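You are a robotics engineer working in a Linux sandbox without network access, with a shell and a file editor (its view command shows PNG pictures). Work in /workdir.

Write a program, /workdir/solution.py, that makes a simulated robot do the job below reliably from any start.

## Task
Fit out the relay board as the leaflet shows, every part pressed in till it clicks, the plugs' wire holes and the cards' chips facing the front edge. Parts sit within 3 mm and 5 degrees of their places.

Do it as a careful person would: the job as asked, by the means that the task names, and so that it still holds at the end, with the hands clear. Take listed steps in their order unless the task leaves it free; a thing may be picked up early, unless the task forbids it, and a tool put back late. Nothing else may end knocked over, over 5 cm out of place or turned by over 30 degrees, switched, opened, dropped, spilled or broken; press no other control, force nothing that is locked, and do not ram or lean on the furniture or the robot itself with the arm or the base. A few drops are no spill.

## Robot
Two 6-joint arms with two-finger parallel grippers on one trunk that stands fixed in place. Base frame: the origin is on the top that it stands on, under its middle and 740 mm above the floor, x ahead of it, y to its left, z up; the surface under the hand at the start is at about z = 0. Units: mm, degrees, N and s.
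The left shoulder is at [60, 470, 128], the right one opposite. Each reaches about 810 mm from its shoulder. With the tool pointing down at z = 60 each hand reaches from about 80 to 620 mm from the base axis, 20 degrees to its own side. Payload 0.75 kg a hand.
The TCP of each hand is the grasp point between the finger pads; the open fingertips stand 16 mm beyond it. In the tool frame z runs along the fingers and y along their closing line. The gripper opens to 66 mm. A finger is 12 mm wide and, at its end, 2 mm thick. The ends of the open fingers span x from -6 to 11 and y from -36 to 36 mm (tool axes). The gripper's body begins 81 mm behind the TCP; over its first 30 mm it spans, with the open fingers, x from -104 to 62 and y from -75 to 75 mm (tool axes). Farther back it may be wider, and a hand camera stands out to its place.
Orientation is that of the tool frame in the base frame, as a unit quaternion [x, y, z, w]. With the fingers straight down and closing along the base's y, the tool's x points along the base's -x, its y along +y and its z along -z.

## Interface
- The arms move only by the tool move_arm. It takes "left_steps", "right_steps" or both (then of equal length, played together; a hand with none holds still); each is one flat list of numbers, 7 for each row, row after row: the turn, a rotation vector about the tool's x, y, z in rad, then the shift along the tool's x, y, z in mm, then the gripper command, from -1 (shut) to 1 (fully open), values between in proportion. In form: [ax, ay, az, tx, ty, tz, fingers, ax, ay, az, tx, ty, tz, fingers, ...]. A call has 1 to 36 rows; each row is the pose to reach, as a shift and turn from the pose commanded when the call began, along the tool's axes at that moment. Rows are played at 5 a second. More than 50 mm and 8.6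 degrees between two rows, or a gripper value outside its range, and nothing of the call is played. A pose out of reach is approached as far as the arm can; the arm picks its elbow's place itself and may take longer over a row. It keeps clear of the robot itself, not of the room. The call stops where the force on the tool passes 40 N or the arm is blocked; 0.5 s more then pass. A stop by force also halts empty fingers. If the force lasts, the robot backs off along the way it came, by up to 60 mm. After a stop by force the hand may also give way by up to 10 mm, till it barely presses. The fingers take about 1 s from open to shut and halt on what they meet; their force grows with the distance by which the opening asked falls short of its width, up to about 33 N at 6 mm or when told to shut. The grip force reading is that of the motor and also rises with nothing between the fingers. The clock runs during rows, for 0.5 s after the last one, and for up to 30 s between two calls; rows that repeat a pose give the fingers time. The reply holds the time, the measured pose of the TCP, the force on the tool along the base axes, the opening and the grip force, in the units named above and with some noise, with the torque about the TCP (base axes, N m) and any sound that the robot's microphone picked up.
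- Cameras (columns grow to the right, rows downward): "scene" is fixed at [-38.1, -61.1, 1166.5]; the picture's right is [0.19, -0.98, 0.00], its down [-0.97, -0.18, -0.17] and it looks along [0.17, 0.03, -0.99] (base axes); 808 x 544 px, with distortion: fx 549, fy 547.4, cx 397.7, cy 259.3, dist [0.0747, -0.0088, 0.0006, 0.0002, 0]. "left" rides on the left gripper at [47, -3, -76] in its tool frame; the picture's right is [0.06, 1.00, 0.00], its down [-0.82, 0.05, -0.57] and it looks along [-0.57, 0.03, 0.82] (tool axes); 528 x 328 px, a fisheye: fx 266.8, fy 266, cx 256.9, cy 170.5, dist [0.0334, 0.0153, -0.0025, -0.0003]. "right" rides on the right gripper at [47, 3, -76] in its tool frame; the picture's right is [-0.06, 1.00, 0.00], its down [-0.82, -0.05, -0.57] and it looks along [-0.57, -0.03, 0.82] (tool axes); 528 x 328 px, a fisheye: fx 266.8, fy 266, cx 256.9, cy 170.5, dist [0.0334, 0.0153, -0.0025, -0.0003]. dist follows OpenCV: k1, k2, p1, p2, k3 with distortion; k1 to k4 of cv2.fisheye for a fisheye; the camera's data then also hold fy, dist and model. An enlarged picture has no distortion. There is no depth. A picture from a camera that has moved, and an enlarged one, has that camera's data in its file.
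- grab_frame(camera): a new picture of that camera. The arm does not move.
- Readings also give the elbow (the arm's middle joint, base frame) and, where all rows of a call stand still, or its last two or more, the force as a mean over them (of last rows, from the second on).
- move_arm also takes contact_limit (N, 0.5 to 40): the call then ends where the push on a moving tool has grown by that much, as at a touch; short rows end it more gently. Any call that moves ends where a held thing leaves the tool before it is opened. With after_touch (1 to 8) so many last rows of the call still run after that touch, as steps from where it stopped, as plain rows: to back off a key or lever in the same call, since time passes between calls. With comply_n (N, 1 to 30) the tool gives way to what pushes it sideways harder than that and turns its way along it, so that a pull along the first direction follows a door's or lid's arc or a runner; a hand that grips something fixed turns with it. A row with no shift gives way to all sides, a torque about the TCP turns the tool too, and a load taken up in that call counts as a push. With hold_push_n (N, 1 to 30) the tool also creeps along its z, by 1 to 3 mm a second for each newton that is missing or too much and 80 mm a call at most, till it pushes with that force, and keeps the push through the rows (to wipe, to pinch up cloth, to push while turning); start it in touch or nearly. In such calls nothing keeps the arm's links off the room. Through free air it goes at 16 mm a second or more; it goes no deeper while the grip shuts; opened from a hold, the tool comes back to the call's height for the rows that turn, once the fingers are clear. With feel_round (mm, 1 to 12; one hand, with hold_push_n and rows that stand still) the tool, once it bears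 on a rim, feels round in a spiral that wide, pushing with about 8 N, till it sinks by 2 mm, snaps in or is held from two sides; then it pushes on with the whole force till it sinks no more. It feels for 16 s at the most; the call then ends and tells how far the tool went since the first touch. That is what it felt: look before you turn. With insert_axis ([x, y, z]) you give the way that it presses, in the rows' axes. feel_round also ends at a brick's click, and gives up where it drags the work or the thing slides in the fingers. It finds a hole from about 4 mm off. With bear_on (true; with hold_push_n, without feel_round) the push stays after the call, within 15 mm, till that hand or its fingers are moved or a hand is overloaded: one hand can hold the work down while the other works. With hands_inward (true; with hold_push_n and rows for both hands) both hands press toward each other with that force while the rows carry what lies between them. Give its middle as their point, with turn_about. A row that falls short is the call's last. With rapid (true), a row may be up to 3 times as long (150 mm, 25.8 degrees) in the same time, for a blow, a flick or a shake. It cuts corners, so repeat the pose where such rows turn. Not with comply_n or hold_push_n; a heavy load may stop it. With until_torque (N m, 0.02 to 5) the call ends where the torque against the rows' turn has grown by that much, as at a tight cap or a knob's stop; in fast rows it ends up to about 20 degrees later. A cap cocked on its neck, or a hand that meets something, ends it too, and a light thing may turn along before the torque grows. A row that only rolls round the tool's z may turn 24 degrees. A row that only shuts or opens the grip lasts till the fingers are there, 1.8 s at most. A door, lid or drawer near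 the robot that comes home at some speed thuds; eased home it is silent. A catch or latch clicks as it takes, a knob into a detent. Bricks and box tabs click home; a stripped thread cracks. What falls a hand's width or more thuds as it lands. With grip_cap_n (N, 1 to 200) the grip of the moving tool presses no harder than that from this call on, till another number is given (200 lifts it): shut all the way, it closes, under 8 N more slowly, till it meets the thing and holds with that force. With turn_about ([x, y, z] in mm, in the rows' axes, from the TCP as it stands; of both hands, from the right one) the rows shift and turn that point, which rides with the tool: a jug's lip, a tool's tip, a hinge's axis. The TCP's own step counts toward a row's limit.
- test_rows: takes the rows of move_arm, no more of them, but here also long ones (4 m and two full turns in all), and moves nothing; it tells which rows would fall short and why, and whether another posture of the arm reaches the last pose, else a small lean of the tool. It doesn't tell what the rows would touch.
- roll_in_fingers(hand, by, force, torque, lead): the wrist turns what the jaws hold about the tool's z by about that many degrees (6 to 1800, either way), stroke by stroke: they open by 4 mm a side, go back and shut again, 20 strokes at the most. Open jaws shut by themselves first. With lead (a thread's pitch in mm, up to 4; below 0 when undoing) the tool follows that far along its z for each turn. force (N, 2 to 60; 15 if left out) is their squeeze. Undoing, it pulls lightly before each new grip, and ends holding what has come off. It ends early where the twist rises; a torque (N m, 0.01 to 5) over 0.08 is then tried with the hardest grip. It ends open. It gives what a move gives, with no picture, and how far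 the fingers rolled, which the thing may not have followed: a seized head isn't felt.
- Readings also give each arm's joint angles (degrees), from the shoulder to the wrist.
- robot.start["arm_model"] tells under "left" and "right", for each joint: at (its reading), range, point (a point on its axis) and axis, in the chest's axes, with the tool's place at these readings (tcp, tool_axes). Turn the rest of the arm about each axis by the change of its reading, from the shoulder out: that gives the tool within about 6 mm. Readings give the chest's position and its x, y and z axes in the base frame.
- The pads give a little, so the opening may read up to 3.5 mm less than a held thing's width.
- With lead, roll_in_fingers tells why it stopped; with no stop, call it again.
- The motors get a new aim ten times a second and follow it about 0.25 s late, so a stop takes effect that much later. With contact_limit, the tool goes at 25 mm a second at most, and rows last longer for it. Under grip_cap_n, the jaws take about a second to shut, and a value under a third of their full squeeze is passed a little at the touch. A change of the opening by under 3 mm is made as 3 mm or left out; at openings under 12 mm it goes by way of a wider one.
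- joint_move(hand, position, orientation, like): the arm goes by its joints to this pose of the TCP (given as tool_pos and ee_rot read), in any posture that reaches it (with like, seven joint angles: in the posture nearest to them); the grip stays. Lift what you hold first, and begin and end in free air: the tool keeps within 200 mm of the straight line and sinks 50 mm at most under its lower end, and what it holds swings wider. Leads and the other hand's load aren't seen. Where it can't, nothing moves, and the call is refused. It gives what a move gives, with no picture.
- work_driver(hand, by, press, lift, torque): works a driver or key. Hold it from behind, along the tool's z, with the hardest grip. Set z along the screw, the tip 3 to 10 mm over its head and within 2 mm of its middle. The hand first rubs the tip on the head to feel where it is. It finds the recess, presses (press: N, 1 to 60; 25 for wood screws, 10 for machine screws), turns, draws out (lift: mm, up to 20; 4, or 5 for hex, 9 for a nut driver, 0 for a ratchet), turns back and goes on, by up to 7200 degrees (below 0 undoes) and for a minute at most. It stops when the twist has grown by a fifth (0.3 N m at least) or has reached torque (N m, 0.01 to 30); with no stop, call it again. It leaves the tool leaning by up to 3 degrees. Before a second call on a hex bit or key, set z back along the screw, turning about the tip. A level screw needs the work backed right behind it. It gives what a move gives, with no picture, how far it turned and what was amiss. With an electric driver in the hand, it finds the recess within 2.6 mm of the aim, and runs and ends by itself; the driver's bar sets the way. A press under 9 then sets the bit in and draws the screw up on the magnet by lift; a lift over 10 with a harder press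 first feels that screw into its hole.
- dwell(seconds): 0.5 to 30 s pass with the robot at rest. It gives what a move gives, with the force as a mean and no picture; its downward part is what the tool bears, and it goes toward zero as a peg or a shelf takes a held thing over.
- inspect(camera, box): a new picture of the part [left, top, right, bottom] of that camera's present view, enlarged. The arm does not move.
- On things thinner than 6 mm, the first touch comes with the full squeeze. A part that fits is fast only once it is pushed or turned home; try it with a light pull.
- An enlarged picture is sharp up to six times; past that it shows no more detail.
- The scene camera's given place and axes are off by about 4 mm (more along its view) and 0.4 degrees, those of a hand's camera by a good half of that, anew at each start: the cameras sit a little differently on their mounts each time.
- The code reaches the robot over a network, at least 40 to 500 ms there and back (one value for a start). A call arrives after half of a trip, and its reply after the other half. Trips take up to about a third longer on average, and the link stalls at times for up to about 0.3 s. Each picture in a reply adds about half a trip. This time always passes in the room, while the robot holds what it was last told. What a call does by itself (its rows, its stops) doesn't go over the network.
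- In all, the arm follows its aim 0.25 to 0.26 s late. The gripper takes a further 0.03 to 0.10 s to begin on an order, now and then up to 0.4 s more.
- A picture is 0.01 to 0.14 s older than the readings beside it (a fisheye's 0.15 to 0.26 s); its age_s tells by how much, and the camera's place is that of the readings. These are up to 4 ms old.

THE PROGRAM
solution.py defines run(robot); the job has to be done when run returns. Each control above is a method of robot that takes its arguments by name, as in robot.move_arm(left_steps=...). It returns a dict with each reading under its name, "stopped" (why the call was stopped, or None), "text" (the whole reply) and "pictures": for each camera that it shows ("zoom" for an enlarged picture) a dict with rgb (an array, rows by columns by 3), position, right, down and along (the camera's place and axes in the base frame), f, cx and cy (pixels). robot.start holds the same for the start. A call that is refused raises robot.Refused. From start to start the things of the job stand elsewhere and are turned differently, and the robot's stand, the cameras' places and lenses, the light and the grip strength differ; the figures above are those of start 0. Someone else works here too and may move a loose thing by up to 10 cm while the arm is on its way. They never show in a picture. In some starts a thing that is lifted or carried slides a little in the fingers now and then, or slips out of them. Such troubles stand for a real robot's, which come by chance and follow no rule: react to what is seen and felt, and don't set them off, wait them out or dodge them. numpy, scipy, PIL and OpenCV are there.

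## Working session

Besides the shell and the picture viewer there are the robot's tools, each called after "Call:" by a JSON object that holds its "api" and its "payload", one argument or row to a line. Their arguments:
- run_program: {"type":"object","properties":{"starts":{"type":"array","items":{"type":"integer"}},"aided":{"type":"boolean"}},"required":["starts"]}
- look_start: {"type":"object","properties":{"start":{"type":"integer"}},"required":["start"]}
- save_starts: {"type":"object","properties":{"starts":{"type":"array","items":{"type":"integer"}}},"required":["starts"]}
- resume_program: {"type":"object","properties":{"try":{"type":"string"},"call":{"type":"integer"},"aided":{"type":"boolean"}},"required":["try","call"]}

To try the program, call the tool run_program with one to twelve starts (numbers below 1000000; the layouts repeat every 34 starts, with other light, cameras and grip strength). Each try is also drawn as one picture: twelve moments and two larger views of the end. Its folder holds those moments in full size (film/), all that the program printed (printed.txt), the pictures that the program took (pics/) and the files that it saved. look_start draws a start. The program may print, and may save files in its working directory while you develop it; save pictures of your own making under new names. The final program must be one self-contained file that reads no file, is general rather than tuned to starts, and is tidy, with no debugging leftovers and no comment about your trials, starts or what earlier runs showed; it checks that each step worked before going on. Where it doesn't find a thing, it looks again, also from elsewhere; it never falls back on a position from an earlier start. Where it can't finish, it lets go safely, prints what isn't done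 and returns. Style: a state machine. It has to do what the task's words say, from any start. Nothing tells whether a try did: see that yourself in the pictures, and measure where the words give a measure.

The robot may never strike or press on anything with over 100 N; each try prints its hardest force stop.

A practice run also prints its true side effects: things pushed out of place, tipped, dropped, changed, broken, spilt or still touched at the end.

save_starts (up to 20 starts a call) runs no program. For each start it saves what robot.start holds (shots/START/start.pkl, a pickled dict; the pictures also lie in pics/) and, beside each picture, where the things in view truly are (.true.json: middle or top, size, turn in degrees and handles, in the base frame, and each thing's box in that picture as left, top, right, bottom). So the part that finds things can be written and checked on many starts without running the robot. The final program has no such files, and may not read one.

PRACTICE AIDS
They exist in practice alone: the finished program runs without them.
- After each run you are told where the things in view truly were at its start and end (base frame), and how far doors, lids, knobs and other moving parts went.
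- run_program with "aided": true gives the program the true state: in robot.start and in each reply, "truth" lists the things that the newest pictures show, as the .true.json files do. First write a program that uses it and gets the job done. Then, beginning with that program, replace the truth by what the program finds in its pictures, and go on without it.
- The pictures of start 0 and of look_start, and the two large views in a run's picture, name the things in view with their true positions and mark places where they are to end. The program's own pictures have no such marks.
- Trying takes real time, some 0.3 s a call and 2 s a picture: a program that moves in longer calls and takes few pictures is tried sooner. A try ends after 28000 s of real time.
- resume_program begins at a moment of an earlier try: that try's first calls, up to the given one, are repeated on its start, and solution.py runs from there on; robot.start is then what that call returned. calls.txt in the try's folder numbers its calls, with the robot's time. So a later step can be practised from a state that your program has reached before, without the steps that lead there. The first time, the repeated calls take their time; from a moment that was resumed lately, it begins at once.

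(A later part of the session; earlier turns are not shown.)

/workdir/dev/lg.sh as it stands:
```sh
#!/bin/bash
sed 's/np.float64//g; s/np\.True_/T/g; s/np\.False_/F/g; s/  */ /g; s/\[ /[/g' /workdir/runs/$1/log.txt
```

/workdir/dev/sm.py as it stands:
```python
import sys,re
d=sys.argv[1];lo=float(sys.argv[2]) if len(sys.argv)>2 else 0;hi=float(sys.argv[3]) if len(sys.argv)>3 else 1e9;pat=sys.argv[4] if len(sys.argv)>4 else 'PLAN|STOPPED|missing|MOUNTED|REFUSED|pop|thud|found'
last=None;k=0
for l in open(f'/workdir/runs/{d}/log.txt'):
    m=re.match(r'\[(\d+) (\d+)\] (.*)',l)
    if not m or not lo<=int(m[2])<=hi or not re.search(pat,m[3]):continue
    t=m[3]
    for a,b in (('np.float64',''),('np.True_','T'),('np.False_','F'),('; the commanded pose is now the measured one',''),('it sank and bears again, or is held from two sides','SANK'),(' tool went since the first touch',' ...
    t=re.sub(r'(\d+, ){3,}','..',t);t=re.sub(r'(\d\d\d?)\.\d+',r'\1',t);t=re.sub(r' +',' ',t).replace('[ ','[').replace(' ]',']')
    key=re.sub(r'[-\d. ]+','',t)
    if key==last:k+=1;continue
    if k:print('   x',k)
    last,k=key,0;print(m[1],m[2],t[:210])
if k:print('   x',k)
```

Call:
{"api": "run_program", "payload": {
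  "starts": [16,24,6,1]
}}

```text
start 16: the program ran to its end; ended at 713 s after 446 calls; force stops 0; side effects: none; picture: runs/015_start16/film.png
truly, at the start (base frame, mm): blue relay middle [299.0, 217.0, 11.0], turned 92.0 degrees; orange relay middle [285.0, 277.0, 11.0], turned 53.0 degrees; orange relay middle [269.0, 346.0, 17.0], turned -79.0 degrees; blue relay middle [260.0, 483.0, 11.0], turned 167.0 degrees; pink fuse middle [189.0, 219.0, 7.0], turned -79.0 degrees; green fuse middle [106.0, 87.0, 7.0], turned -172.0 degrees; red fuse middle [456.0, 384.0, 7.0], turned -107.0 degrees; yellow fuse middle [364.0, 289.0, 7.0], turned 166.0 degrees; three-way terminal plug middle [259.0, -207.0, 9.0], turned 82.0 degrees; five-way terminal plug middle [255.0, -469.0, 9.0], turned -108.0 degrees; two-way terminal plug middle [206.0, -210.0, 13.0], turned -54.0 degrees; four-way terminal plug middle [115.0, -256.0, 13.0], turned -125.0 degrees; green control card middle [319.0, -202.0, 5.0], turned 109.0 degrees; blue network card middle [404.0, -347.0, 23.0], turned -93.0 degrees; silver converter middle [346.0, -266.0, 10.0], turned 175.0 degrees; heat sink middle [148.0, -33.0, 12.0], turned 24.0 degrees
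truly, at the end (base frame, mm): blue relay middle [299.0, 217.0, 11.0], turned 92.0 degrees; orange relay middle [285.0, 277.0, 11.0], turned 53.0 degrees; orange relay middle [332.0, 61.0, 43.0], turned -90.0 degrees; blue relay middle [260.0, 483.0, 11.0], turned 167.0 degrees; pink fuse middle [189.0, 219.0, 7.0], turned -79.0 degrees; green fuse middle [106.0, 87.0, 7.0], turned -172.0 degrees; red fuse middle [456.0, 384.0, 7.0], turned -107.0 degrees; yellow fuse middle [364.0, 289.0, 7.0], turned 166.0 degrees; three-way terminal plug middle [259.0, -207.0, 9.0], turned 82.0 degrees; five-way terminal plug middle [255.0, -469.0, 9.0], turned -108.0 degrees; two-way terminal plug middle [206.0, -210.0, 13.0], turned -54.0 degrees; four-way terminal plug middle [115.0, -256.0, 13.0], turned -125.0 degrees; green control card middle [319.0, -202.0, 5.0], turned 109.0 degrees; blue network card middle [404.0, -347.0, 23.0], turned -93.0 degrees; silver converter middle [383.0, -25.0, 35.0], turned -90.0 degrees; heat sink middle [383.0, 112.0, 41.0], turned 90.0 degrees
Not fitted: K3, K1, K4, CONTROL, NETWORK, F1, F2, F3, F4, X1, X2, X3, X4
cpu 37 clock 712.9 calls 446

start 24: the program ran to its end; ended at 514 s after 355 calls; force stops 0; side effects: none; picture: runs/015_start24/film.png
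truly, at the start (base frame, mm): blue relay middle [357.0, 152.0, 11.0], turned -140.0 degrees; orange relay middle [263.0, 154.0, 17.0], turned -96.0 degrees; orange relay middle [404.0, 226.0, 17.0], turned -67.0 degrees; blue relay middle [245.0, 290.0, 17.0], turned -103.0 degrees; pink fuse middle [94.0, -2.0, 7.0], turned 139.0 degrees; green fuse middle [413.0, 94.0, 7.0], turned 92.0 degrees; red fuse middle [184.0, 108.0, 7.0], turned -162.0 degrees; yellow fuse middle [198.0, 247.0, 7.0], turned -76.0 degrees; three-way terminal plug middle [145.0, -237.0, 13.0], turned -97.0 degrees; five-way terminal plug middle [285.0, -603.0, 9.0], turned -46.0 degrees; two-way terminal plug middle [250.0, -324.0, 13.0], turned -71.0 degrees; four-way terminal plug middle [288.0, -432.0, 9.0], turned -30.0 degrees; green control card middle [318.0, -312.0, 23.0], turned -112.0 degrees; blue network card middle [182.0, -436.0, 23.0], turned -73.0 degrees; silver converter middle [387.0, -478.0, 10.0], turned -56.0 degrees; heat sink middle [119.0, -115.0, 12.0], turned -42.0 degrees
truly, at the end (base frame, mm): blue relay middle [357.0, 152.0, 11.0], turned -140.0 degrees; orange relay middle [332.0, -39.0, 43.0], turned 90.0 degrees; orange relay middle [404.0, 226.0, 17.0], turned -67.0 degrees; blue relay middle [245.0, 290.0, 17.0], turned -103.0 degrees; pink fuse middle [94.0, -2.0, 7.0], turned 139.0 degrees; green fuse middle [413.0, 94.0, 7.0], turned 92.0 degrees; red fuse middle [184.0, 108.0, 7.0], turned -162.0 degrees; yellow fuse middle [282.0, -149.0, 39.0], turned 89.0 degrees; three-way terminal plug middle [232.0, 16.0, 41.0], turned -91.0 degrees; five-way terminal plug middle [285.0, -603.0, 9.0], turned -46.0 degrees; two-way terminal plug middle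 [250.0, -324.0, 13.0], turned -71.0 degrees; four-way terminal plug middle [288.0, -432.0, 9.0], turned -30.0 degrees; green control card middle [318.0, -312.0, 23.0], turned -112.0 degrees; blue network card middle [182.0, -436.0, 23.0], turned -73.0 degrees; silver converter middle [383.0, -125.0, 35.0], turned -90.0 degrees; heat sink middle [119.0, -115.0, 12.0], turned -42.0 degrees
Not fitted: Q1, Q2, K3, K1, K4, CONTROL, NETWORK, F1, F2, F3, X2, X3, X4
cpu 28 clock 513.8 calls 355

start 6: the program ran to its end; ended at 799 s after 554 calls; force stops 0; side effects: none; picture: runs/015_start6/film.png
truly, at the start (base frame, mm): blue relay middle [145.0, 178.0, 17.0], turned -69.0 degrees; orange relay middle [197.0, 279.0, 11.0], turned -127.0 degrees; orange relay middle [303.0, 335.0, 11.0], turned -75.0 degrees; blue relay middle [380.0, 497.0, 11.0], turned 27.0 degrees; pink fuse middle [506.0, 273.0, 7.0], turned 165.0 degrees; green fuse middle [451.0, 186.0, 7.0], turned -133.0 degrees; red fuse middle [275.0, 210.0, 7.0], turned -147.0 degrees; yellow fuse middle [388.0, 362.0, 7.0], turned -52.0 degrees; three-way terminal plug middle [178.0, -279.0, 13.0], turned -52.0 degrees; five-way terminal plug middle [87.0, -275.0, 13.0], turned -122.0 degrees; two-way terminal plug middle [92.0, -97.0, 13.0], turned -92.0 degrees; four-way terminal plug middle [285.0, -346.0, 9.0], turned -116.0 degrees; green control card middle [339.0, -267.0, 5.0], turned -99.0 degrees; blue network card middle [159.0, -188.0, 23.0], turned -64.0 degrees; silver converter middle [252.0, -505.0, 10.0], turned 104.0 degrees; heat sink middle [381.0, 413.0, 12.0], turned -3.0 degrees
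truly, at the end (base frame, mm): blue relay middle [332.0, 116.0, 43.0], turned -90.0 degrees; orange relay middle [197.0, 279.0, 11.0], turned -127.0 degrees; orange relay middle [303.0, 335.0, 11.0], turned -75.0 degrees; blue relay middle [380.0, 497.0, 11.0], turned 27.0 degrees; pink fuse middle [282.0, 116.0, 39.0], turned 90.0 degrees; green fuse middle [451.0, 186.0, 7.0], turned -133.0 degrees; red fuse middle [275.0, 210.0, 7.0], turned -147.0 degrees; yellow fuse middle [388.0, 362.0, 7.0], turned -52.0 degrees; three-way terminal plug middle [178.0, -279.0, 13.0], turned -52.0 degrees; five-way terminal plug middle [232.0, 61.0, 39.0], turned -90.0 degrees; two-way terminal plug middle [92.0, -97.0, 13.0], turned -92.0 degrees; four-way terminal plug middle [232.0, -49.0, 38.0], turned -91.0 degrees; green control card middle [363.0, -108.0, 49.0], turned -90.0 degrees; blue network card middle [159.0, -188.0, 23.0], turned -64.0 degrees; silver converter middle [252.0, -505.0, 10.0], turned 104.0 degrees; heat sink middle [381.0, 413.0, 12.0], turned -3.0 degrees
Not fitted: Q2, DC-DC, K2, K3, K4, NETWORK, F2, F3, F4, X1, X3
cpu 40 clock 799.3 calls 554

start 1: the program ran to its end; ended at 841 s after 591 calls; force stops 0; side effects: none; picture: runs/015_start1/film.png
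truly, at the start (base frame, mm): blue relay middle [197.0, 205.0, 11.0], turned -93.0 degrees; orange relay middle [342.0, 290.0, 17.0], turned -105.0 degrees; orange relay middle [268.0, 278.0, 11.0], turned -111.0 degrees; blue relay middle [260.0, 483.0, 11.0], turned 99.0 degrees; pink fuse middle [14.0, 280.0, 7.0], turned -36.0 degrees; green fuse middle [500.0, 359.0, 7.0], turned 70.0 degrees; red fuse middle [137.0, 364.0, 7.0], turned 131.0 degrees; yellow fuse middle [412.0, 290.0, 7.0], turned 166.0 degrees; three-way terminal plug middle [132.0, -172.0, 9.0], turned -122.0 degrees; five-way terminal plug middle [139.0, -322.0, 9.0], turned -85.0 degrees; two-way terminal plug middle [202.0, -205.0, 13.0], turned -88.0 degrees; four-way terminal plug middle [229.0, -329.0, 13.0], turned -136.0 degrees; green control card middle [329.0, -272.0, 23.0], turned -106.0 degrees; blue network card middle [302.0, -356.0, 5.0], turned 132.0 degrees; silver converter middle [394.0, -282.0, 10.0], turned -10.0 degrees; heat sink middle [308.0, 368.0, 12.0], turned 109.0 degrees
truly, at the end (base frame, mm): blue relay middle [197.0, 205.0, 11.0], turned -93.0 degrees; orange relay middle [342.0, 290.0, 17.0], turned -105.0 degrees; orange relay middle [268.0, 278.0, 11.0], turned -111.0 degrees; blue relay middle [260.0, 483.0, 11.0], turned 99.0 degrees; pink fuse middle [14.0, 280.0, 7.0], turned -36.0 degrees; green fuse middle [282.0, 61.0, 39.0], turned 90.0 degrees; red fuse middle [137.0, 364.0, 7.0], turned 131.0 degrees; yellow fuse middle [282.0, -49.0, 41.0], turned -90.0 degrees; three-way terminal plug middle [132.0, -172.0, 9.0], turned -122.0 degrees; five-way terminal plug middle [139.0, -322.0, 9.0], turned -85.0 degrees; two-way terminal plug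 middle [232.0, 5.0, 38.0], turned -90.0 degrees; four-way terminal plug middle [229.0, -329.0, 13.0], turned -136.0 degrees; green control card middle [329.0, -272.0, 23.0], turned -106.0 degrees; blue network card middle [302.0, -356.0, 5.0], turned 132.0 degrees; silver converter middle [383.0, -25.0, 35.0], turned -90.0 degrees; heat sink middle [308.0, 368.0, 12.0], turned 109.0 degrees
Not fitted: Q1, Q2, K2, K3, K1, K4, CONTROL, NETWORK, F1, F3, X1, X2, X4
cpu 43 clock 841.3 calls 591
```

```bash
cd /workdir/dev; for s in 16 24; do echo == $s; python sm.py 015_start$s 0 9999 'PLAN|STOPPED|missing|MOUNTED|REFUSED|pop|snap|thud|press|poke|test|barred'; done
```

```text
== 16
222 319 missing []
224 319 PLAN Q1 heat sink left False 4.4 [151 -31 12.] [111 -5.47 12.] tilt [0, 0] 30
247 354 PLAN Q1 heat sink right False 6.6 [120. -20. 12.] [100. -60. 0.] tilt [55, 35] 30
   x 1
278 412 PLAN Q1 heat sink left True 0.0 [120. -60. 17.] [383 115 25] tilt [0, 0] 30
294 438 press bear 0 [0.95 1.16 20 0.09 0.05 -0.22] [1.2, -1.3, 10] 29
295 442 press feel [0.01 2.31 0.32 0.24 0.25 0.01] [-4.2, 4.6, -0.7] 29
295 442 STATE press
296 443 press bear 7 [0.51 1.83 0.14 0.01 -0.09 0.02] [-0.6, 1.1, 3.6] 29
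   x 3
300 450 TEXT heard: snap
300 450 press bear 23 [-0.04 2.2 -1.14 0.02 0.02 0.14] [0.5, -0.7, 18] 29
304 455 MOUNTED Q1
304 455 barred left [-108 24 109 15 82 17] [25 199 12.] [60. 200. 0.]
306 460 barred right [101 57 45 -38 57 -114] [25 199 12.] [120. -40. 0.]
   x 1
308 460 PLAN Q2 heat sink left False 3.0 [25 199 12.] [63. 219 12.] tilt [0, 0] 30
   x 1
347 526 PLAN Q2 heat sink left True 0.0 [100. 180. 17.] [384 60 25] tilt [0, 0] 30
363 552 press bear 0 [1.28 -2.06 20 -0.01 0.19 0.4] [-3.8, 3.9, 0.8] 29
364 559 press feel [0.63 -3.36 0.41 -0.57 -0.27 0.2] [6.5, -7.7, 5.7] 29
364 559 STATE press
365 560 press bear 7 [0.53 -3.17 1.53 0.11 0.18 -0.06] [-8.5, 12, -1.0] 29
   x 4
370 568 TEXT heard: snap
370 568 press bear 23 [0.28 -2.96 -0.83 0.35 0.28 -0.06] [0.9, -1.8, 17] 29
374 574 MOUNTED Q2
378 578 PLAN DC-DC converter right True 0.0 [352 -261 9.5] [385 -20 25] tilt [0, 0] 50
394 605 press bear 0 [0.12 -1.62 6.03 -0.34 0.1 0.2] [-1.2, -1.8, 5.2] 49
395 614 press feel [-1.75 -0.08 1.75 -0.43 0.78 -0.43] [4.0, 6.4, 4.6] 49
395 614 STATE press
396 616 press bear 7 [-3.08 -1.73 6.33 -0.8 0.12 -0.49] [-8.5, -11, -2.0] 49
   x 3
400 622 TEXT heard: snap
400 622 press bear 23 [-1.22 0.65 0.32 -0.02 -0.82 -0.61] [-2.2, -2.0, 19] 49
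404 628 MOUNTED DC-DC
409 636 PLAN K2 orange relay left True 0.0 [264 349 17] [334. 64 25] tilt [0, 0] 28
423 659 press bear 0 [-0.32 -2.56 8.38 -0.16 0.11 -0.17] [-4.4, 7.2, 0.5] 27
   x 1
433 692 press feel [-0.08 0.58 1.76 -0.54 -0.32 0.11] [-1.8, 3.8, -0.7] 27
433 692 STATE press
434 694 press bear 7 [0.17 0.8 4.16 0.03 0.02 -0.16] [-6.7, 11, -1.9] 27
   x 5
440 703 TEXT heard: snap
440 703 press bear 27 [-0.17 0.79 0.38 -0.08 0.13 -0.02] [1.9, -2.3, 19] 27
444 709 MOUNTED K2
== 24
227 310 missing []
231 315 PLAN DC-DC converter right True 0.0 [386 -489 9.5] [392 -135 25] tilt [0, 0] 50
246 338 press bear 0 [0.08 -0.07 1.76 0.06 -0.19 -0.22] [0.8, -0.9, 5.8] 49
246 338 STATE press
247 339 press bear 7 [0.14 -0.06 1.46 0.07 -0.3 -0.22] [2.2, 1.9, 14] 49
   x 1
249 342 TEXT heard: snap
249 342 press bear 15 [-0.01 -0.23 0.26 -0.05 -0.19 -0.1] [-2.6, -2.7, 18] 49
253 347 MOUNTED DC-DC
257 351 PLAN K2 orange relay left True 1.8 [277 146 17] [343 -48 25] tilt [16, 16] 21
276 380 press bear 0 [0.29 0.95 4.33 0.07 -0.19 0.] [0.8, -2.2, 3.2] 20
276 380 STATE press
277 381 press bear 7 [0.37 1.29 2.07 -0.01 0.2 0.06] [1.8, -1.9, 13] 20
   x 2
280 385 TEXT heard: snap
280 385 press bear 15 [0.16 1.55 1.39 -0.08 0.1 0.02] [-4.7, 8.5, 14] 20
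284 391 MOUNTED K2
286 391 PLAN F4 yellow fuse left False 5.9 [211 240 6.55] [100. 100. 0.] tilt [51, 39] 16
309 426 PLAN F4 yellow fuse right True 0.7 [100. 100. 13] [290 -156 25] tilt [8, 8] 16
326 453 press bear 0 [-0.63 -0.05 7.01 -0.08 0.22 -0.06] [0.4, 0.6, 7.4] 14
327 461 TEXT the right: [0.1, 0.1, -7.0] | heard: snap | st 10 (right hand): SANK
327 461 press feel [-0.88 0.18 -0.02 -0.33 0.45 -0.47] [0.1, -0.9, 2.0] 14
327 461 STATE press
331 466 MOUNTED F4
333 466 PLAN X1 three-way plug right True 0.0 [152 -240 12] [245 9.4 25] tilt [0, 0] 22
348 493 press bear 0 [-0.22 0.68 6.32 -0.07 0.22 -0.15] [-0.9, -2.5, 4.7] 21
349 504 TEXT the right: [-0.6, -1.8, -4.7] | heard: snap | st 10 (right hand): SANK
349 504 press feel [-0.18 -0.12 1.43 1.49 -0.97 -0.62] [2.2, 6.9, 3.3] 21
349 504 STATE press
353 509 MOUNTED X1
```

```bash
cd /workdir/dev; for s in 6 1; do echo == $s; ./lg.sh 015_start$s | grep -E 'PLAN|STOPPED|missing|MOUNTED|REFUSED|pop|snap|thud|press |poke|test|barred|withdraw' | sed 's/the commanded pose is now the measured one//; s/stopped in row 10 .*//' | cut -c1-170; done
```

```text
== 6
[238 270] missing []
[240 270] PLAN Q1 next_move heat sink left False 8.3 [185.08 341.14 12. ] [60. 140. 0.] tilt [51, 39] 30.0
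[262 303] PLAN Q1 next_move heat sink left True 0.0 [60. 140. 17.] [378.96 114.93 25.5 ] tilt [0, 0] 30.0
[277 328] press bear 0 [1.29 -0.34 19.85 0.4 -0.08 -0.03] [-3.3, 3.5, 4.1] 29.0
[278 339] TEXT the left tool went since the first touch: [-0.7, 0.8, -1.1] | heard: snap | 
[278 339] press feel [1.61 -0.8 -0.96 -0.89 -1.31 -0.14] [-2.5, 2.7, -0.7] 29.0
[282 344] MOUNTED Q1
[284 344] PLAN K1 next_move blue relay left True 0.0 [141.53 179.92 17.05] [328.38 119.05 25.5 ] tilt [0, 0] 28.1
[299 364] press bear 0 [0.21 -0.23 6.82 -0.26 -0.25 0.13] [0.5, 0.1, 5.4] 26.9
[300 381] STATE withdraw
[308 391] press bear 0 [0.77 -0.71 3.96 -0.13 -0.05 0.09] [-1.7, 2.1, 1.8] 26.9
[312 396] STATE poke
[316 403] press bear 7 [0.36 1.27 1.48 0.1 -0.17 0.09] [2.6, -4.3, 13.1] 15.0
[317 404] press bear 7 [0.36 1.27 1.58 0.1 -0.17 0.09] [1.9, -3.7, 6.7] 15.0
[318 406] press bear 11 [0.34 1.27 1.28 -0.13 -0.05 -0.03] [-0.4, -1.5, 16.7] 15.0
[319 407] TEXT heard: snap
[319 407] press bear 15 [0.84 1.06 0.58 -0.13 -0.05 -0.03] [2.5, -3.6, 20.1] 14.7
[320 409] MOUNTED K1
[324 413] PLAN CONTROL next_move control card right False 7.5 [341.45 -264.28 4.66] [380. -280. 0.] tilt [55, 41] 47.8
[331 426] STOPPED <run_path>.Stopped: the fingers did not meet the part
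[342 439] PLAN CONTROL next_move control card right False 5.6 [386.68 -342.13 4.66] [420. -320. 0.] tilt [39, 57] 47.8
[364 472] PLAN CONTROL next_move control card right True 0.0 [420. -320. 23.] [363.27 -104.37 25.5 ] tilt [0, 0] 47.8
[381 500] press bear 0 [-0.16 0.32 5.72 0.01 -0.02 0.17] [3.3, 2.2, 11.9] 46.9
[382 504] TEXT the right tool went since the first touch: [-0.5, -0.7, -5.4] | heard: snap | 
[382 504] press feel [-0.42 -0.3 0.39 0.47 -0.36 0.06] [-2.9, -2.6, -2.3] 46.9
[386 509] MOUNTED CONTROL
[390 514] PLAN F1 next_move pink fuse left False 5.0 [502.23 274.62 6.55] [407.46 275.56 6.55] tilt [24, 24] 16.1
[411 540] PLAN F1 next_move pink fuse left False 4.1 [420. 280. 6.55] [420. 280. 0.] tilt [36, 54] 16.1
[431 572] PLAN F1 next_move pink fuse left True 0.0 [420. 280. 13.3] [278.39 118.18 25.5 ] tilt [0, 0] 16.1
[447 594] press bear 0 [-1.48 0.29 9.34 -0.22 0.05 0.02] [4.0, -5.6, 5.2] 15.0
[448 604] TEXT the left tool went since the first touch: [2.4, -0.6, -9.3] | heard: snap | 
[448 604] press feel [1.14 -0.47 -0.28 -0.69 -0.4 -0.09] [0.3, -0.2, 1.7] 15.0
[452 609] MOUNTED F1
[456 613] PLAN X2 next_move five-way plug right True 0.2 [90.28 -275.08 12.5 ] [229.35 62.32 25.5 ] tilt [0, 0] 37.800000000000004
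[473 637] press bear 0 [1.9 0.91 8.68 0.18 -0.17 -0.14] [-5.3, -15.0, -2.4] 37.1
[474 654] STATE withdraw
[483 664] press bear 0 [-0.72 0.19 6.22 -0.14 0.03 -0.1 ] [2.0, 3.1, 6.1] 37.1
[484 675] TEXT the right tool went since the first touch: [-0.1, -0.8, -5.6] | heard: snap | 
[484 675] press feel [-0.44 -0.06 -0.17 0.55 -0.31 -0.09] [1.7, 4.6, 2.2] 37.1
[488 680] MOUNTED X2
[490 680] PLAN X4 next_move four-way plug right False 3.0 [288.72 -344.02 8.85] [273.56 -329.29 8.85] tilt [0, 0] 30.18
[510 715] PLAN X4 next_move four-way plug right False 3.1 [280. -340. 8.85] [320. -340. 0.] tilt [36, 54] 30.18
[530 746] PLAN X4 next_move four-way plug right True 0.0 [320. -340. 12.5] [231.26 -47.66 25.5 ] tilt [0, 0] 30.18
[547 775] press bear 0 [-0.12 1.3 6.82 0. -0.1 -0.06] [-1.4, -5.7, 9.3] 29.4
[548 790] TEXT the right tool went since the first touch: [-0.3, -1.7, -6.5] | heard: snap | 
[548 790] press feel [-0.14 0.03 0.15 1.16 -0.66 -0.97] [0.3, 0.2, -0.3] 29.4
[552 795] MOUNTED X4
== 1
[267 348] test 34 hort by 2.0 mm and 7.0 degrees; no clear posture reaches the last pose from here; it does with the tool turned by [13.0, 4.0, -6.0] degrees about the ba
[268 348] test 34 hort by 3.0 mm and 7.0 degrees; no clear posture reaches the last pose from here; it does with the tool turned by [13.0, 4.0, -6.0] degrees about the ba
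[269 348] test 36 hort by 3.0 mm and 0.0 degrees; no clear posture reaches the last pose from here; it does with the tool turned by [13.0, 4.0, -6.0] degrees about the ba
[270 348] test 36 hort by 3.0 mm and 0.0 degrees; no clear posture reaches the last pose from here; it does with the tool turned by [13.0, 4.0, -6.0] degrees about the ba
[271 348] test 36 hort by 6.0 mm and 0.0 degrees; no clear posture reaches the last pose from here; it does with the tool turned by [13.0, 4.0, -6.0] degrees about the ba
[272 348] test 37 hort by 6.0 mm and 0.0 degrees; no clear posture reaches the last pose from here; it does with the tool turned by [13.0, 4.0, -6.0] degrees about the ba
[280 365] missing ['heat sink']
[351 440] missing ['heat sink']
[353 440] PLAN DC-DC carry_on green fuse left False 16.2 [495.39 363.97 6.55] [365.2 447.76 6.55] tilt [51, 51] 16.1
[376 478] PLAN DC-DC next_move converter right True 0.0 [390.67 -277.54 9.5 ] [376.63 -20.37 25.5 ] tilt [0, 0] 50.8
[393 502] press bear 0 [1.56 0.95 5.15 -0.42 -0.06 -0.08] [-8.3, -12.0, 0.2] 49.6
[394 520] STATE withdraw
[402 530] press bear 0 [0.11 0.2 1.68 -0.24 0.1 -0.01] [1.2, 1.5, 4.3] 49.6
[406 535] STATE poke
[410 542] press bear 7 [1.06 1.66 1.25 -0.11 0.23 0.09] [-7.7, -12.7, 7.8] 37.6
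[411 544] press bear 7 [1.06 1.66 1.25 -0.11 0.23 0.09] [-2.4, -3.1, 9.0] 37.6
[412 545] press bear 11 [1.23 1.72 1.04 0. 0.11 0.08] [3.9, 5.6, 18.2] 37.6
[413 546] press bear 15 [1.26 1.7 0.97 0.12 0.23 0.07] [3.3, 4.2, 20.4] 37.6
[414 548] TEXT heard: snap
[414 548] press bear 19 [1.28 1.14 -0.01 0. 0.34 -0.04] [-6.0, -8.5, 19.1] 37.6
[415 550] MOUNTED DC-DC
[419 555] PLAN F2 next_move green fuse left False 4.1 [360. 460. 6.55] [360. 480. 0.] tilt [36, 54] 16.1
[440 587] PLAN F2 next_move green fuse left True 0.0 [360. 480. 13.3] [274.88 64.14 25.5 ] tilt [0, 0] 16.1
[456 611] press bear 0 [-0.07 -0.77 6.86 0.19 0.09 0.19] [-3.4, 8.0, 4.5] 14.8
[457 620] TEXT the left tool went since the first touch: [-0.1, -0.1, -6.8] | heard: snap | 
[457 620] press feel [-0.31 -0.84 -0.32 0.77 0.31 0.4 ] [1.5, -1.8, 2.5] 14.8
[461 625] MOUNTED F2
[463 625] PLAN F4 next_move yellow fuse left False 5.0 [405.35 292.74 6.55] [386.18 408.22 6.55] tilt [8, 8] 26.6
[471 642] STOPPED <run_path>.Stopped: the fingers did not meet the part
[498 675] PLAN F4 next_move yellow fuse left False 3.8 [399.96 235.3 6.55] [406.55 388.42 6.55] tilt [0, 0] 26.6
[520 708] PLAN F4 next_move yellow fuse left False 4.6 [400. 400. 6.55] [380. 480. 0.] tilt [36, 54] 16.1
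[542 742] PLAN F4 next_move yellow fuse left True 0.5 [380. 480. 13.3] [276.5 -45.85 25.5 ] tilt [0, 0] 16.1
[560 772] press bear 0 [2.11 1.27 9.1 -0.23 -0.22 0.18] [-3.1, 7.6, 5.0] 14.8
[561 785] TEXT the left tool went since the first touch: [-0.3, 1.0, -9.2] | heard: snap | 
[561 785] press feel [2.13 0.87 -0.23 0.94 0.46 0.45] [-2.4, 5.7, -1.7] 14.8
[565 790] MOUNTED F4
[570 798] PLAN X3 next_move two-way plug right True 0.0 [197.88 -201.94 12.5 ] [225.69 8.41 25.5 ] tilt [0, 0] 14.94
[584 820] press bear 0 [-0.23 0.47 6.78 0.32 0.05 -0.09] [-2.7, -11.7, 3.0] 14.0
[585 832] TEXT the right tool went since the first touch: [-0.3, -1.3, -5.0] | heard: snap | 
[585 832] press feel [-0.06 0.49 0.75 2.03 -0.54 -0.27] [0.8, 2.3, 1.1] 14.0
[589 837] MOUNTED X3
```

```bash
cd /workdir; ls; wc -l src/*; cat src/d_arm.py
```

```text
__pycache__
dev
pics
runs
shots
solution.py
src
start0
tmp
   92 src/a_geometry.py
  179 src/b_pictures.py
  122 src/c_board.py
  325 src/d_arm.py
  325 src/e_parts.py
  170 src/f_room.py
  159 src/g_plan.py
  575 src/h_job.py
 1947 total
# ---------------------------------------------------------------- the arms

UPPER_ARM, FOREARM, HAND_LENGTH = (59.55, 0.0, 300.0), 300.0, 199.8
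JOINT_RANGE = np.array([(-150, 150), (-100, 66), (14, 172), (-125, 125), (14, 121), (-170, 170)], float)
STIFFNESS = np.array([1.15, 5.0, 5.0, 1.2, 2.0, 0.3])  # N m for each degree that a joint is held off its command
FULL_OPENING = 66.0
FINGERTIP = np.array([3.0, 0.0, 16.1])
HAND_BODY = (box((-104, -35), 50, (-135, -81)), box((25, 60), 20, (-95, -68)),
             box(50, 150, (-110, -76)), box(84, 90, (-235, -105)))
ERROR_SPREAD = (1, 1, 1, 3, 3, 3) + (2, 2, 3, 0.3, 0.3, 0.3) + (1, 1, 3, 0.2, 0.2, 0.2)
TIP_SHAPE = np.array([(-1.6, -0.1, 16.1), (8.4, -0.1, 16.1), (-1.6, 2.2, 16.1), (8.4, 2.2, 16.1),
                      (-7.8, 0.6, -13.9), (14.6, 0.6, -13.9), (-7.8, 14.2, -13.9), (14.6, 14.2, -13.9)])


def fingers(opening, margin=0.0, heights=(0, 30, 60, 85), across=(-1, 1), through=(0, 1)):
    """Points round each of the two fingers in the tool frame, margin wider than they are."""
    one = FINGERTIP + np.array([(a * (5.6 + 0.33 * h + margin), opening / 2 + b * (2.0 + 0.42 * h + margin), -h)
                                for h in heights for a in across for b in through])
    return [one, one * [1, -1, 1]]


class Stopped(Exception):
    """A move ended early or could not be made."""


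class Arm:
    """One arm, steered by its joint readings.

    errors holds the joints' zero errors, the camera mount's and the shoulder's. Each joint rests short of
    its command by a sag and, against the way it last moved, by friction; both are learnt as it goes."""

    def __init__(self, robot, name):
        self.robot, self.name = robot, name
        self.side = 1 if name == "left" else -1
        self.shoulder = shift(60, 470 * self.side, 128)
        self.errors, self.unstand = np.zeros(len(ERROR_SPREAD)), np.eye(4)
        self.take(robot.start)
        self.mount = inverse(self.read_pose) @ given_pose(robot.start["pictures"][name])
        self.lens = View(robot.start["pictures"][name], np.eye(4))
        self.command, self.aim, self.drag = self.read_pose, self.joints, np.zeros(6)
        self.lags = np.array([(0, 0.2), (-0.4, 0.7), (0, 0.33), (0, 0.28), (0, 0.25), (0, 0.2)])
        self.doubts = np.tile(np.diag([0.1, 0.01]), (6, 1, 1))
        self.opening, self.sounds, self.barred, self.anchored = FULL_OPENING, [], [], False

    def take(self, reply):
        self.reply = reply
        rotation = Rotation.from_quat(reply[self.name + "_ee_rot"]).as_matrix()
        self.read_pose = pose_of(reply[self.name + "_tool_pos"], rotation)
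        self.joints = self.joints_for(self.read_pose)
        self.width = float(reply[self.name + "_width"])
        self.push = float(reply[self.name + "_contact_force"][2])

    def forward(self, q):
        return (self.shoulder @ turn_z(q[0]) @ turn_y(q[1]) @ shift(*UPPER_ARM) @ turn_y(q[2] - 90)
                @ shift(FOREARM) @ turn_x(q[3]) @ turn_y(q[4]) @ turn_x(q[5]) @ shift(HAND_LENGTH) @ turn_y(90))

    def joints_for(self, pose):
        x, y, z = pose[:3, 3] - HAND_LENGTH * pose[:3, 2] - self.shoulder[:3, 3]
        upper, crank = math.hypot(*UPPER_ARM), math.atan2(UPPER_ARM[0], UPPER_ARM[2])
        cosine = (x * x + y * y + z * z - upper ** 2 - FOREARM ** 2) / (2 * upper * FOREARM)
        bend = math.acos(max(-1.0, min(1.0, cosine)))
        lean = math.atan2(math.hypot(x, y), z) - math.atan2(FOREARM * math.sin(bend), upper + FOREARM * math.cos(bend))
        waist, shoulder, elbow = np.degrees([math.atan2(y, x), lean - crank, bend + crank])
        w = turn_y(90 - shoulder - elbow) @ turn_z(-waist) @ pose @ turn_y(-90)
        wrist = math.atan2(w[1, 0], -w[2, 0]), math.acos(max(-1.0, min(1.0, w[0, 0]))), math.atan2(w[0, 1], w[0, 2])
        return np.r_[waist, shoulder, elbow, np.degrees(wrist)]

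    def stand(self, errors):
        """What the shoulder's error does to a pose."""
        return self.shoulder @ nudge(errors[12:]) @ inverse(self.shoulder)

    def true_pose(self, q, errors=None):
        errors = self.errors if errors is None else errors
        return self.stand(errors) @ self.forward(q + errors[:6])

    def camera_pose(self, q, errors=None):
        errors = self.errors if errors is None else errors
        return self.true_pose(q, errors) @ self.mount @ nudge(errors[6:12])

    @property
    def pose(self):
        return self.true_pose(self.joints)

    def solve(self, pose, spare=2.0):
        """The joint readings at which the tool truly has this pose, or None with less than spare to their ends."""
        q = self.joints_for(self.unstand @ pose) - self.errors[:6]
        return q if ((q > JOINT_RANGE[:, 0] + spare) & (q < JOINT_RANGE[:, 1] - spare)).all() else None

    def lag_factors(self):
        """What each joint's sag and friction count for at present; the shoulder's grow with its load."""
        factors = np.c_[np.ones(6), self.drag]
        factors[1] *= gap(self.forward(self.aim), self.shoulder) / 500
        return factors

    def learn(self):
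        """Corrects the lags by where the arm has come to rest in free air."""
        for joint, factors in enumerate(self.lag_factors()):
            doubt = self.doubts[joint] + np.diag([0.003, 0.0005])
            gain = doubt @ factors / (factors @ doubt @ factors + 0.001 + 0.1 * (1 - abs(self.drag[joint])))
            self.lags[joint] += gain * np.clip(self.aim[joint] - self.joints[joint], -1, 1)
            self.doubts[joint] = doubt - np.outer(gain, factors @ doubt)
        self.lags = self.lags.clip((-2, 0.05), (2, 1.2))

    def command_for(self, q):
        return self.forward(q + (self.lags * self.lag_factors()).sum(1))

    def rows(self, steps):
        """Steps as the robot takes them; a turn that grows past half a circle goes on growing."""
        steps = np.array(steps, float)
        for before, step in zip(steps, steps[1:]):
            if np.linalg.norm(step[3:] - before[3:]) > 180:
                step[3:] *= 1 - 360 / np.linalg.norm(step[3:])
        grip = 2 * self.opening / FULL_OPENING - 1
        return {self.name + "_steps": [float(v) for step in steps for v in (*np.radians(step[3:]), *step[:3], grip)]}

    def send(self, steps, **options):
        """One call of rows; gives why it stopped, after which the command is the measured pose."""
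        self.take(self.robot.move_arm(**self.rows(steps), **options))
        self.sounds += re.findall("snap|pop", " ".join(re.findall("heard:.*", self.reply["text"])))
        if self.reply["stopped"]:
            self.lose_track()
            self.command = self.read_pose
        return self.reply["stopped"]

    @property
    def latched(self):
        return self.sounds[-1:] == ["snap"]

    def passes(self, path, onward):
        """Whether the robot lets the arm take this path and the short one after it."""
        picks = np.unique(np.linspace(0, len(path) - 1, 36 - len(onward)).round().astype(int))
        steps = [step_of(inverse(self.command) @ self.forward(q)) for q in [path[i] for i in picks] + onward]
        try:
            reply = self.robot.test_rows(**self.rows(steps))
        except self.robot.Refused:
            return False
        note('test', len(path), reply['text'][-160:]) if 'short' in reply['text'] else 0  # note
        return "fall short" not in reply["text"]

    def play(self, path, opening=None):
        """Runs through joint readings, one row each."""
        self.opening = self.opening if opening is None else min(opening, FULL_OPENING)
        commands = []
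        for q in path:
            self.drag = np.clip(self.drag + (q - self.aim) / 0.15, -1, 1)
            self.doubts[:, 0, 0] += 0.001 * np.abs(q - self.aim).max()
            self.aim = q
            last = commands[-1] if commands else self.command
            step = step_of(inverse(last) @ self.command_for(q))
            count = int(max(np.linalg.norm(step[:3]) / 49, np.linalg.norm(step[3:]) / 8.5)) + 1
            commands += [last @ nudge(step * (k + 1) / count) for k in range(count)]
        while commands:
            steps = (step_of(inverse(self.command) @ command) for command in commands[:36])
            steps = list(itertools.takewhile(lambda step: np.linalg.norm(step[3:]) < 170, steps))
            if self.send(steps):
                raise Stopped(self.reply["stopped"])
            if "out of reach" in self.reply["text"]:
                self.lose_track()
                raise Stopped("the arm fell short")
            self.command, commands = commands[len(steps) - 1], commands[len(steps):]

    def lose_track(self):
        """Takes the command to be that which would hold the arm where it is."""
        self.aim, self.drag, self.anchored = self.joints, np.zeros(6), False
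        self.command = self.command_for(self.joints)

    def relax(self):
        """Ends any push or pull, leaving the hand where it is."""
        self.aim, self.drag = self.joints, np.zeros(6)
        self.play([self.joints] * 2)

    def lean(self, pose, point, force):
        """Holds the tool at a pose while a point of it pushes straight down with this force."""
        q = self.solve(pose, -5)
        if q is None:
            raise Stopped("out of reach")
        heights = np.array([carry(self.forward(q + turn), point)[2] for turn in (np.zeros(6), *np.eye(6) * 0.01)])
        levers = (heights[0] - heights[1:]) / math.radians(0.01) / 1000
        self.play([q + force * levers / STIFFNESS] * 4)

    def glide(self, path, opening=None):
        """Runs a path through free air, eases out at its end and lets the arm come to rest."""
        before, end = ([self.aim] + path)[-2:]
        self.play(path[:-1] + [end + share * (before - end) for share in (0.45, 0.17, 0.04, 0, 0, 0)], opening)
        if self.anchored:
            self.learn()

    def straight(self, poses, pace=40.0):
        """The path straight through these poses, at up to pace mm a row."""
        path = [self.aim]
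        for pose in poses:
            end = self.solve(pose, 0)
            leg = None if end is None else self.line(path[-1], end, pace)
            if leg is None:
                raise Stopped("out of reach")
            path += leg
        return path[1:]

    def feel_in(self, width):
        """Feels round for the hole under what the hand holds; tells whether that came to an end."""
        down = [float(v) for v in -self.pose[2, :3]]
        if self.send(np.zeros((10, 6)), hold_push_n=11, feel_round=width, insert_axis=down):
            return True
        self.lose_track()
        return False

    def anchor(self):
        """Gives the arm its command outright, so that later steps start from a known one."""
        command = self.command_for(self.aim)
        try:
            self.take(self.robot.joint_move(hand=self.name, position=command[:3, 3].tolist(),
                                            orientation=Rotation.from_matrix(command[:3, :3]).as_quat().tolist(),
                                            like=list(self.reply[self.name + "_joint angles"])))
            self.command, self.anchored = command, True
        except self.robot.Refused:
            pass

    def line(self, start, end, pace=40.0):
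        """Joint readings along the straight way between two of them, or None if it leaves the arm's reach."""
        a, b = self.true_pose(start), self.true_pose(end)
        swing = np.linalg.norm(step_of(inverse(a) @ b)[3:])
        swing = max(swing, abs(end[5] - start[5] - end[0] + start[0]))
        count = int(max(np.linalg.norm(b[:3, 3] - a[:3, 3]) / pace, swing / 7.0)) + 1
        path = []
        for share in np.arange(1, count) / count:
            pose = self.true_pose(start + share * (end - start))
            pose[:3, 3] = a[:3, 3] + share * (b[:3, 3] - a[:3, 3])
            path.append(self.solve(pose, 1))
        if any(q is None for q in path):
            return None
        path.append(end)
        return path if np.abs(np.diff([start] + path, axis=0)).max() < 30 else None

    def swing(self, start, end, pace=40.0):
        """Joint readings on the way between two of them with all joints turning evenly."""
        poses = [self.forward(q) for q in np.linspace(start, end, 5)]
        steps = np.array([step_of(inverse(a) @ b) for a, b in zip(poses, poses[1:])])
        rows = np.maximum(np.linalg.norm(steps[:, :3], axis=1) / pace, np.linalg.norm(steps[:, 3:], axis=1) / 7.0)
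        return list(np.linspace(start, end, int(max(4 * rows.max(), np.abs(end - start).max() / 10)) + 2)[1:])

    def raised(self, q, height, reach=(0, 1000)):
        """The posture with the tool at least this high, drawn in or out as far as that needs."""
        pose = self.true_pose(q)
        outward = (pose - self.shoulder)[:2, 3]
        radius = np.linalg.norm(outward)
        wanted = float(np.clip(radius, *reach))
        if pose[2, 3] >= height and wanted == radius:
            return q
        for change in (0, -10, 10, -25, 25, -50, 50, -90):
            moved = outward * ((wanted + change) / radius - 1)
            found = self.solve(shift(*moved, max(height - pose[2, 3], 0)) @ pose)
            if found is not None:
                return found
        return None

    def look_at(self, corners, border=6):
        """An enlarged picture of these points."""
        self.lens.pose = self.camera_pose(self.joints)
        pixels = self.lens.project(corners)
        return self.look((pixels.min(0) + pixels.max(0)) / 2, max(np.ptp(pixels, axis=0).max() / 2 + border, 44))

    def look(self, middle=None, half=None):
        """A picture of the hand camera at rest: all of it, or the square of this half size about a pixel."""
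        for _ in range(3):
            if middle is None:
                picture = self.robot.grab_frame(camera=self.name)["pictures"][self.name]
            else:
                half = int(min(half, 163))
                u, v = np.clip(middle, half, (527 - half, 327 - half)).astype(int)
                square = [int(u - half), int(v - half), int(u + half), int(v + half)]
                picture = self.robot.inspect(camera=self.name, box=square)["pictures"]["zoom"]
            lens = given_pose(picture)
            before, self.joints = self.forward(self.joints), self.joints_for(lens @ inverse(self.mount))
            if np.linalg.norm((self.forward(self.joints) - before)[:3, 3]) < 0.6:
                break
        tool = self.pose
        blinds = [carry(tool @ shift(z=1), finger) for finger in fingers(self.width - 1, 1.0)]
        view = View(picture, self.camera_pose(self.joints), blinds)
        view.joints, view.tool = self.joints, tool
        return view


def facing(point, yaw, tilt, back=0.0):
    """The tool pose that points at a place from back mm away; a tilt below zero lowers the camera's side."""
    return shift(*point) @ turn_z(yaw) @ turn_y(tilt) @ DOWN @ shift(z=-back)


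def measure_fingertips(view, opening):
    """The edges of both fingertips, in the tool frame, or None where they do not fit."""
    one = TIP_SHAPE + [0, opening / 2, 0]
    tips = [Solid(one, BLACK), Solid(one * [1, -1, 1], BLACK)]
    view.blind[:] = 0

    def find(pose, reach):
        points, normals, colours = view.outline(tips, pose, 6)
        low = points[:, 2] > -8
        return view.seek(points[low], normals[low], pose, reach, colours[low])

    pose, fit = fit_edges(view, find, lambda x: view.tool @ shift(*x), (3, 3, 4), (24, 14, 8, 4, 3))
    note('tips', fit, step_of(inverse(view.tool) @ pose))
    return find(pose, 3) if fit > 0.6 else None


def calibrate(arms, board, sights):
    """Fits the arms' errors and the board's pose to the pictures of the board and of the fingertips."""
    count = len(ERROR_SPREAD)

    def unpack(x):
        return (shift(x[0], x[1], BOARD_TOP) @ turn_z(x[2]),
                {arm: x[3 + i * count:3 + (i + 1) * count] for i, arm in enumerate(arms)})

    def misses(x):
        pose, errors = unpack(x)
        for arm, view, _, _ in sights:
            view.pose = arm.camera_pose(view.joints, errors[arm])
        return np.concatenate([edges.misses(view, arm.true_pose(view.joints, errors[arm]) if on_hand else pose)
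                               for arm, view, edges, on_hand in sights])

    x = np.r_[board[:2, 3], heading(board[:, 0]), np.concatenate([arm.errors for arm in arms])]
    for noise in (10.0, 1.5):
        x = robust_fit(misses, (1e4, 1e4, 1e3) + ERROR_SPREAD * len(arms), noise, x, 2)
    board, errors = unpack(x)
    for arm in arms:
        arm.errors, arm.unstand = errors[arm], inverse(arm.stand(errors[arm]))
    return board, float(np.median(np.abs(misses(x))))
```

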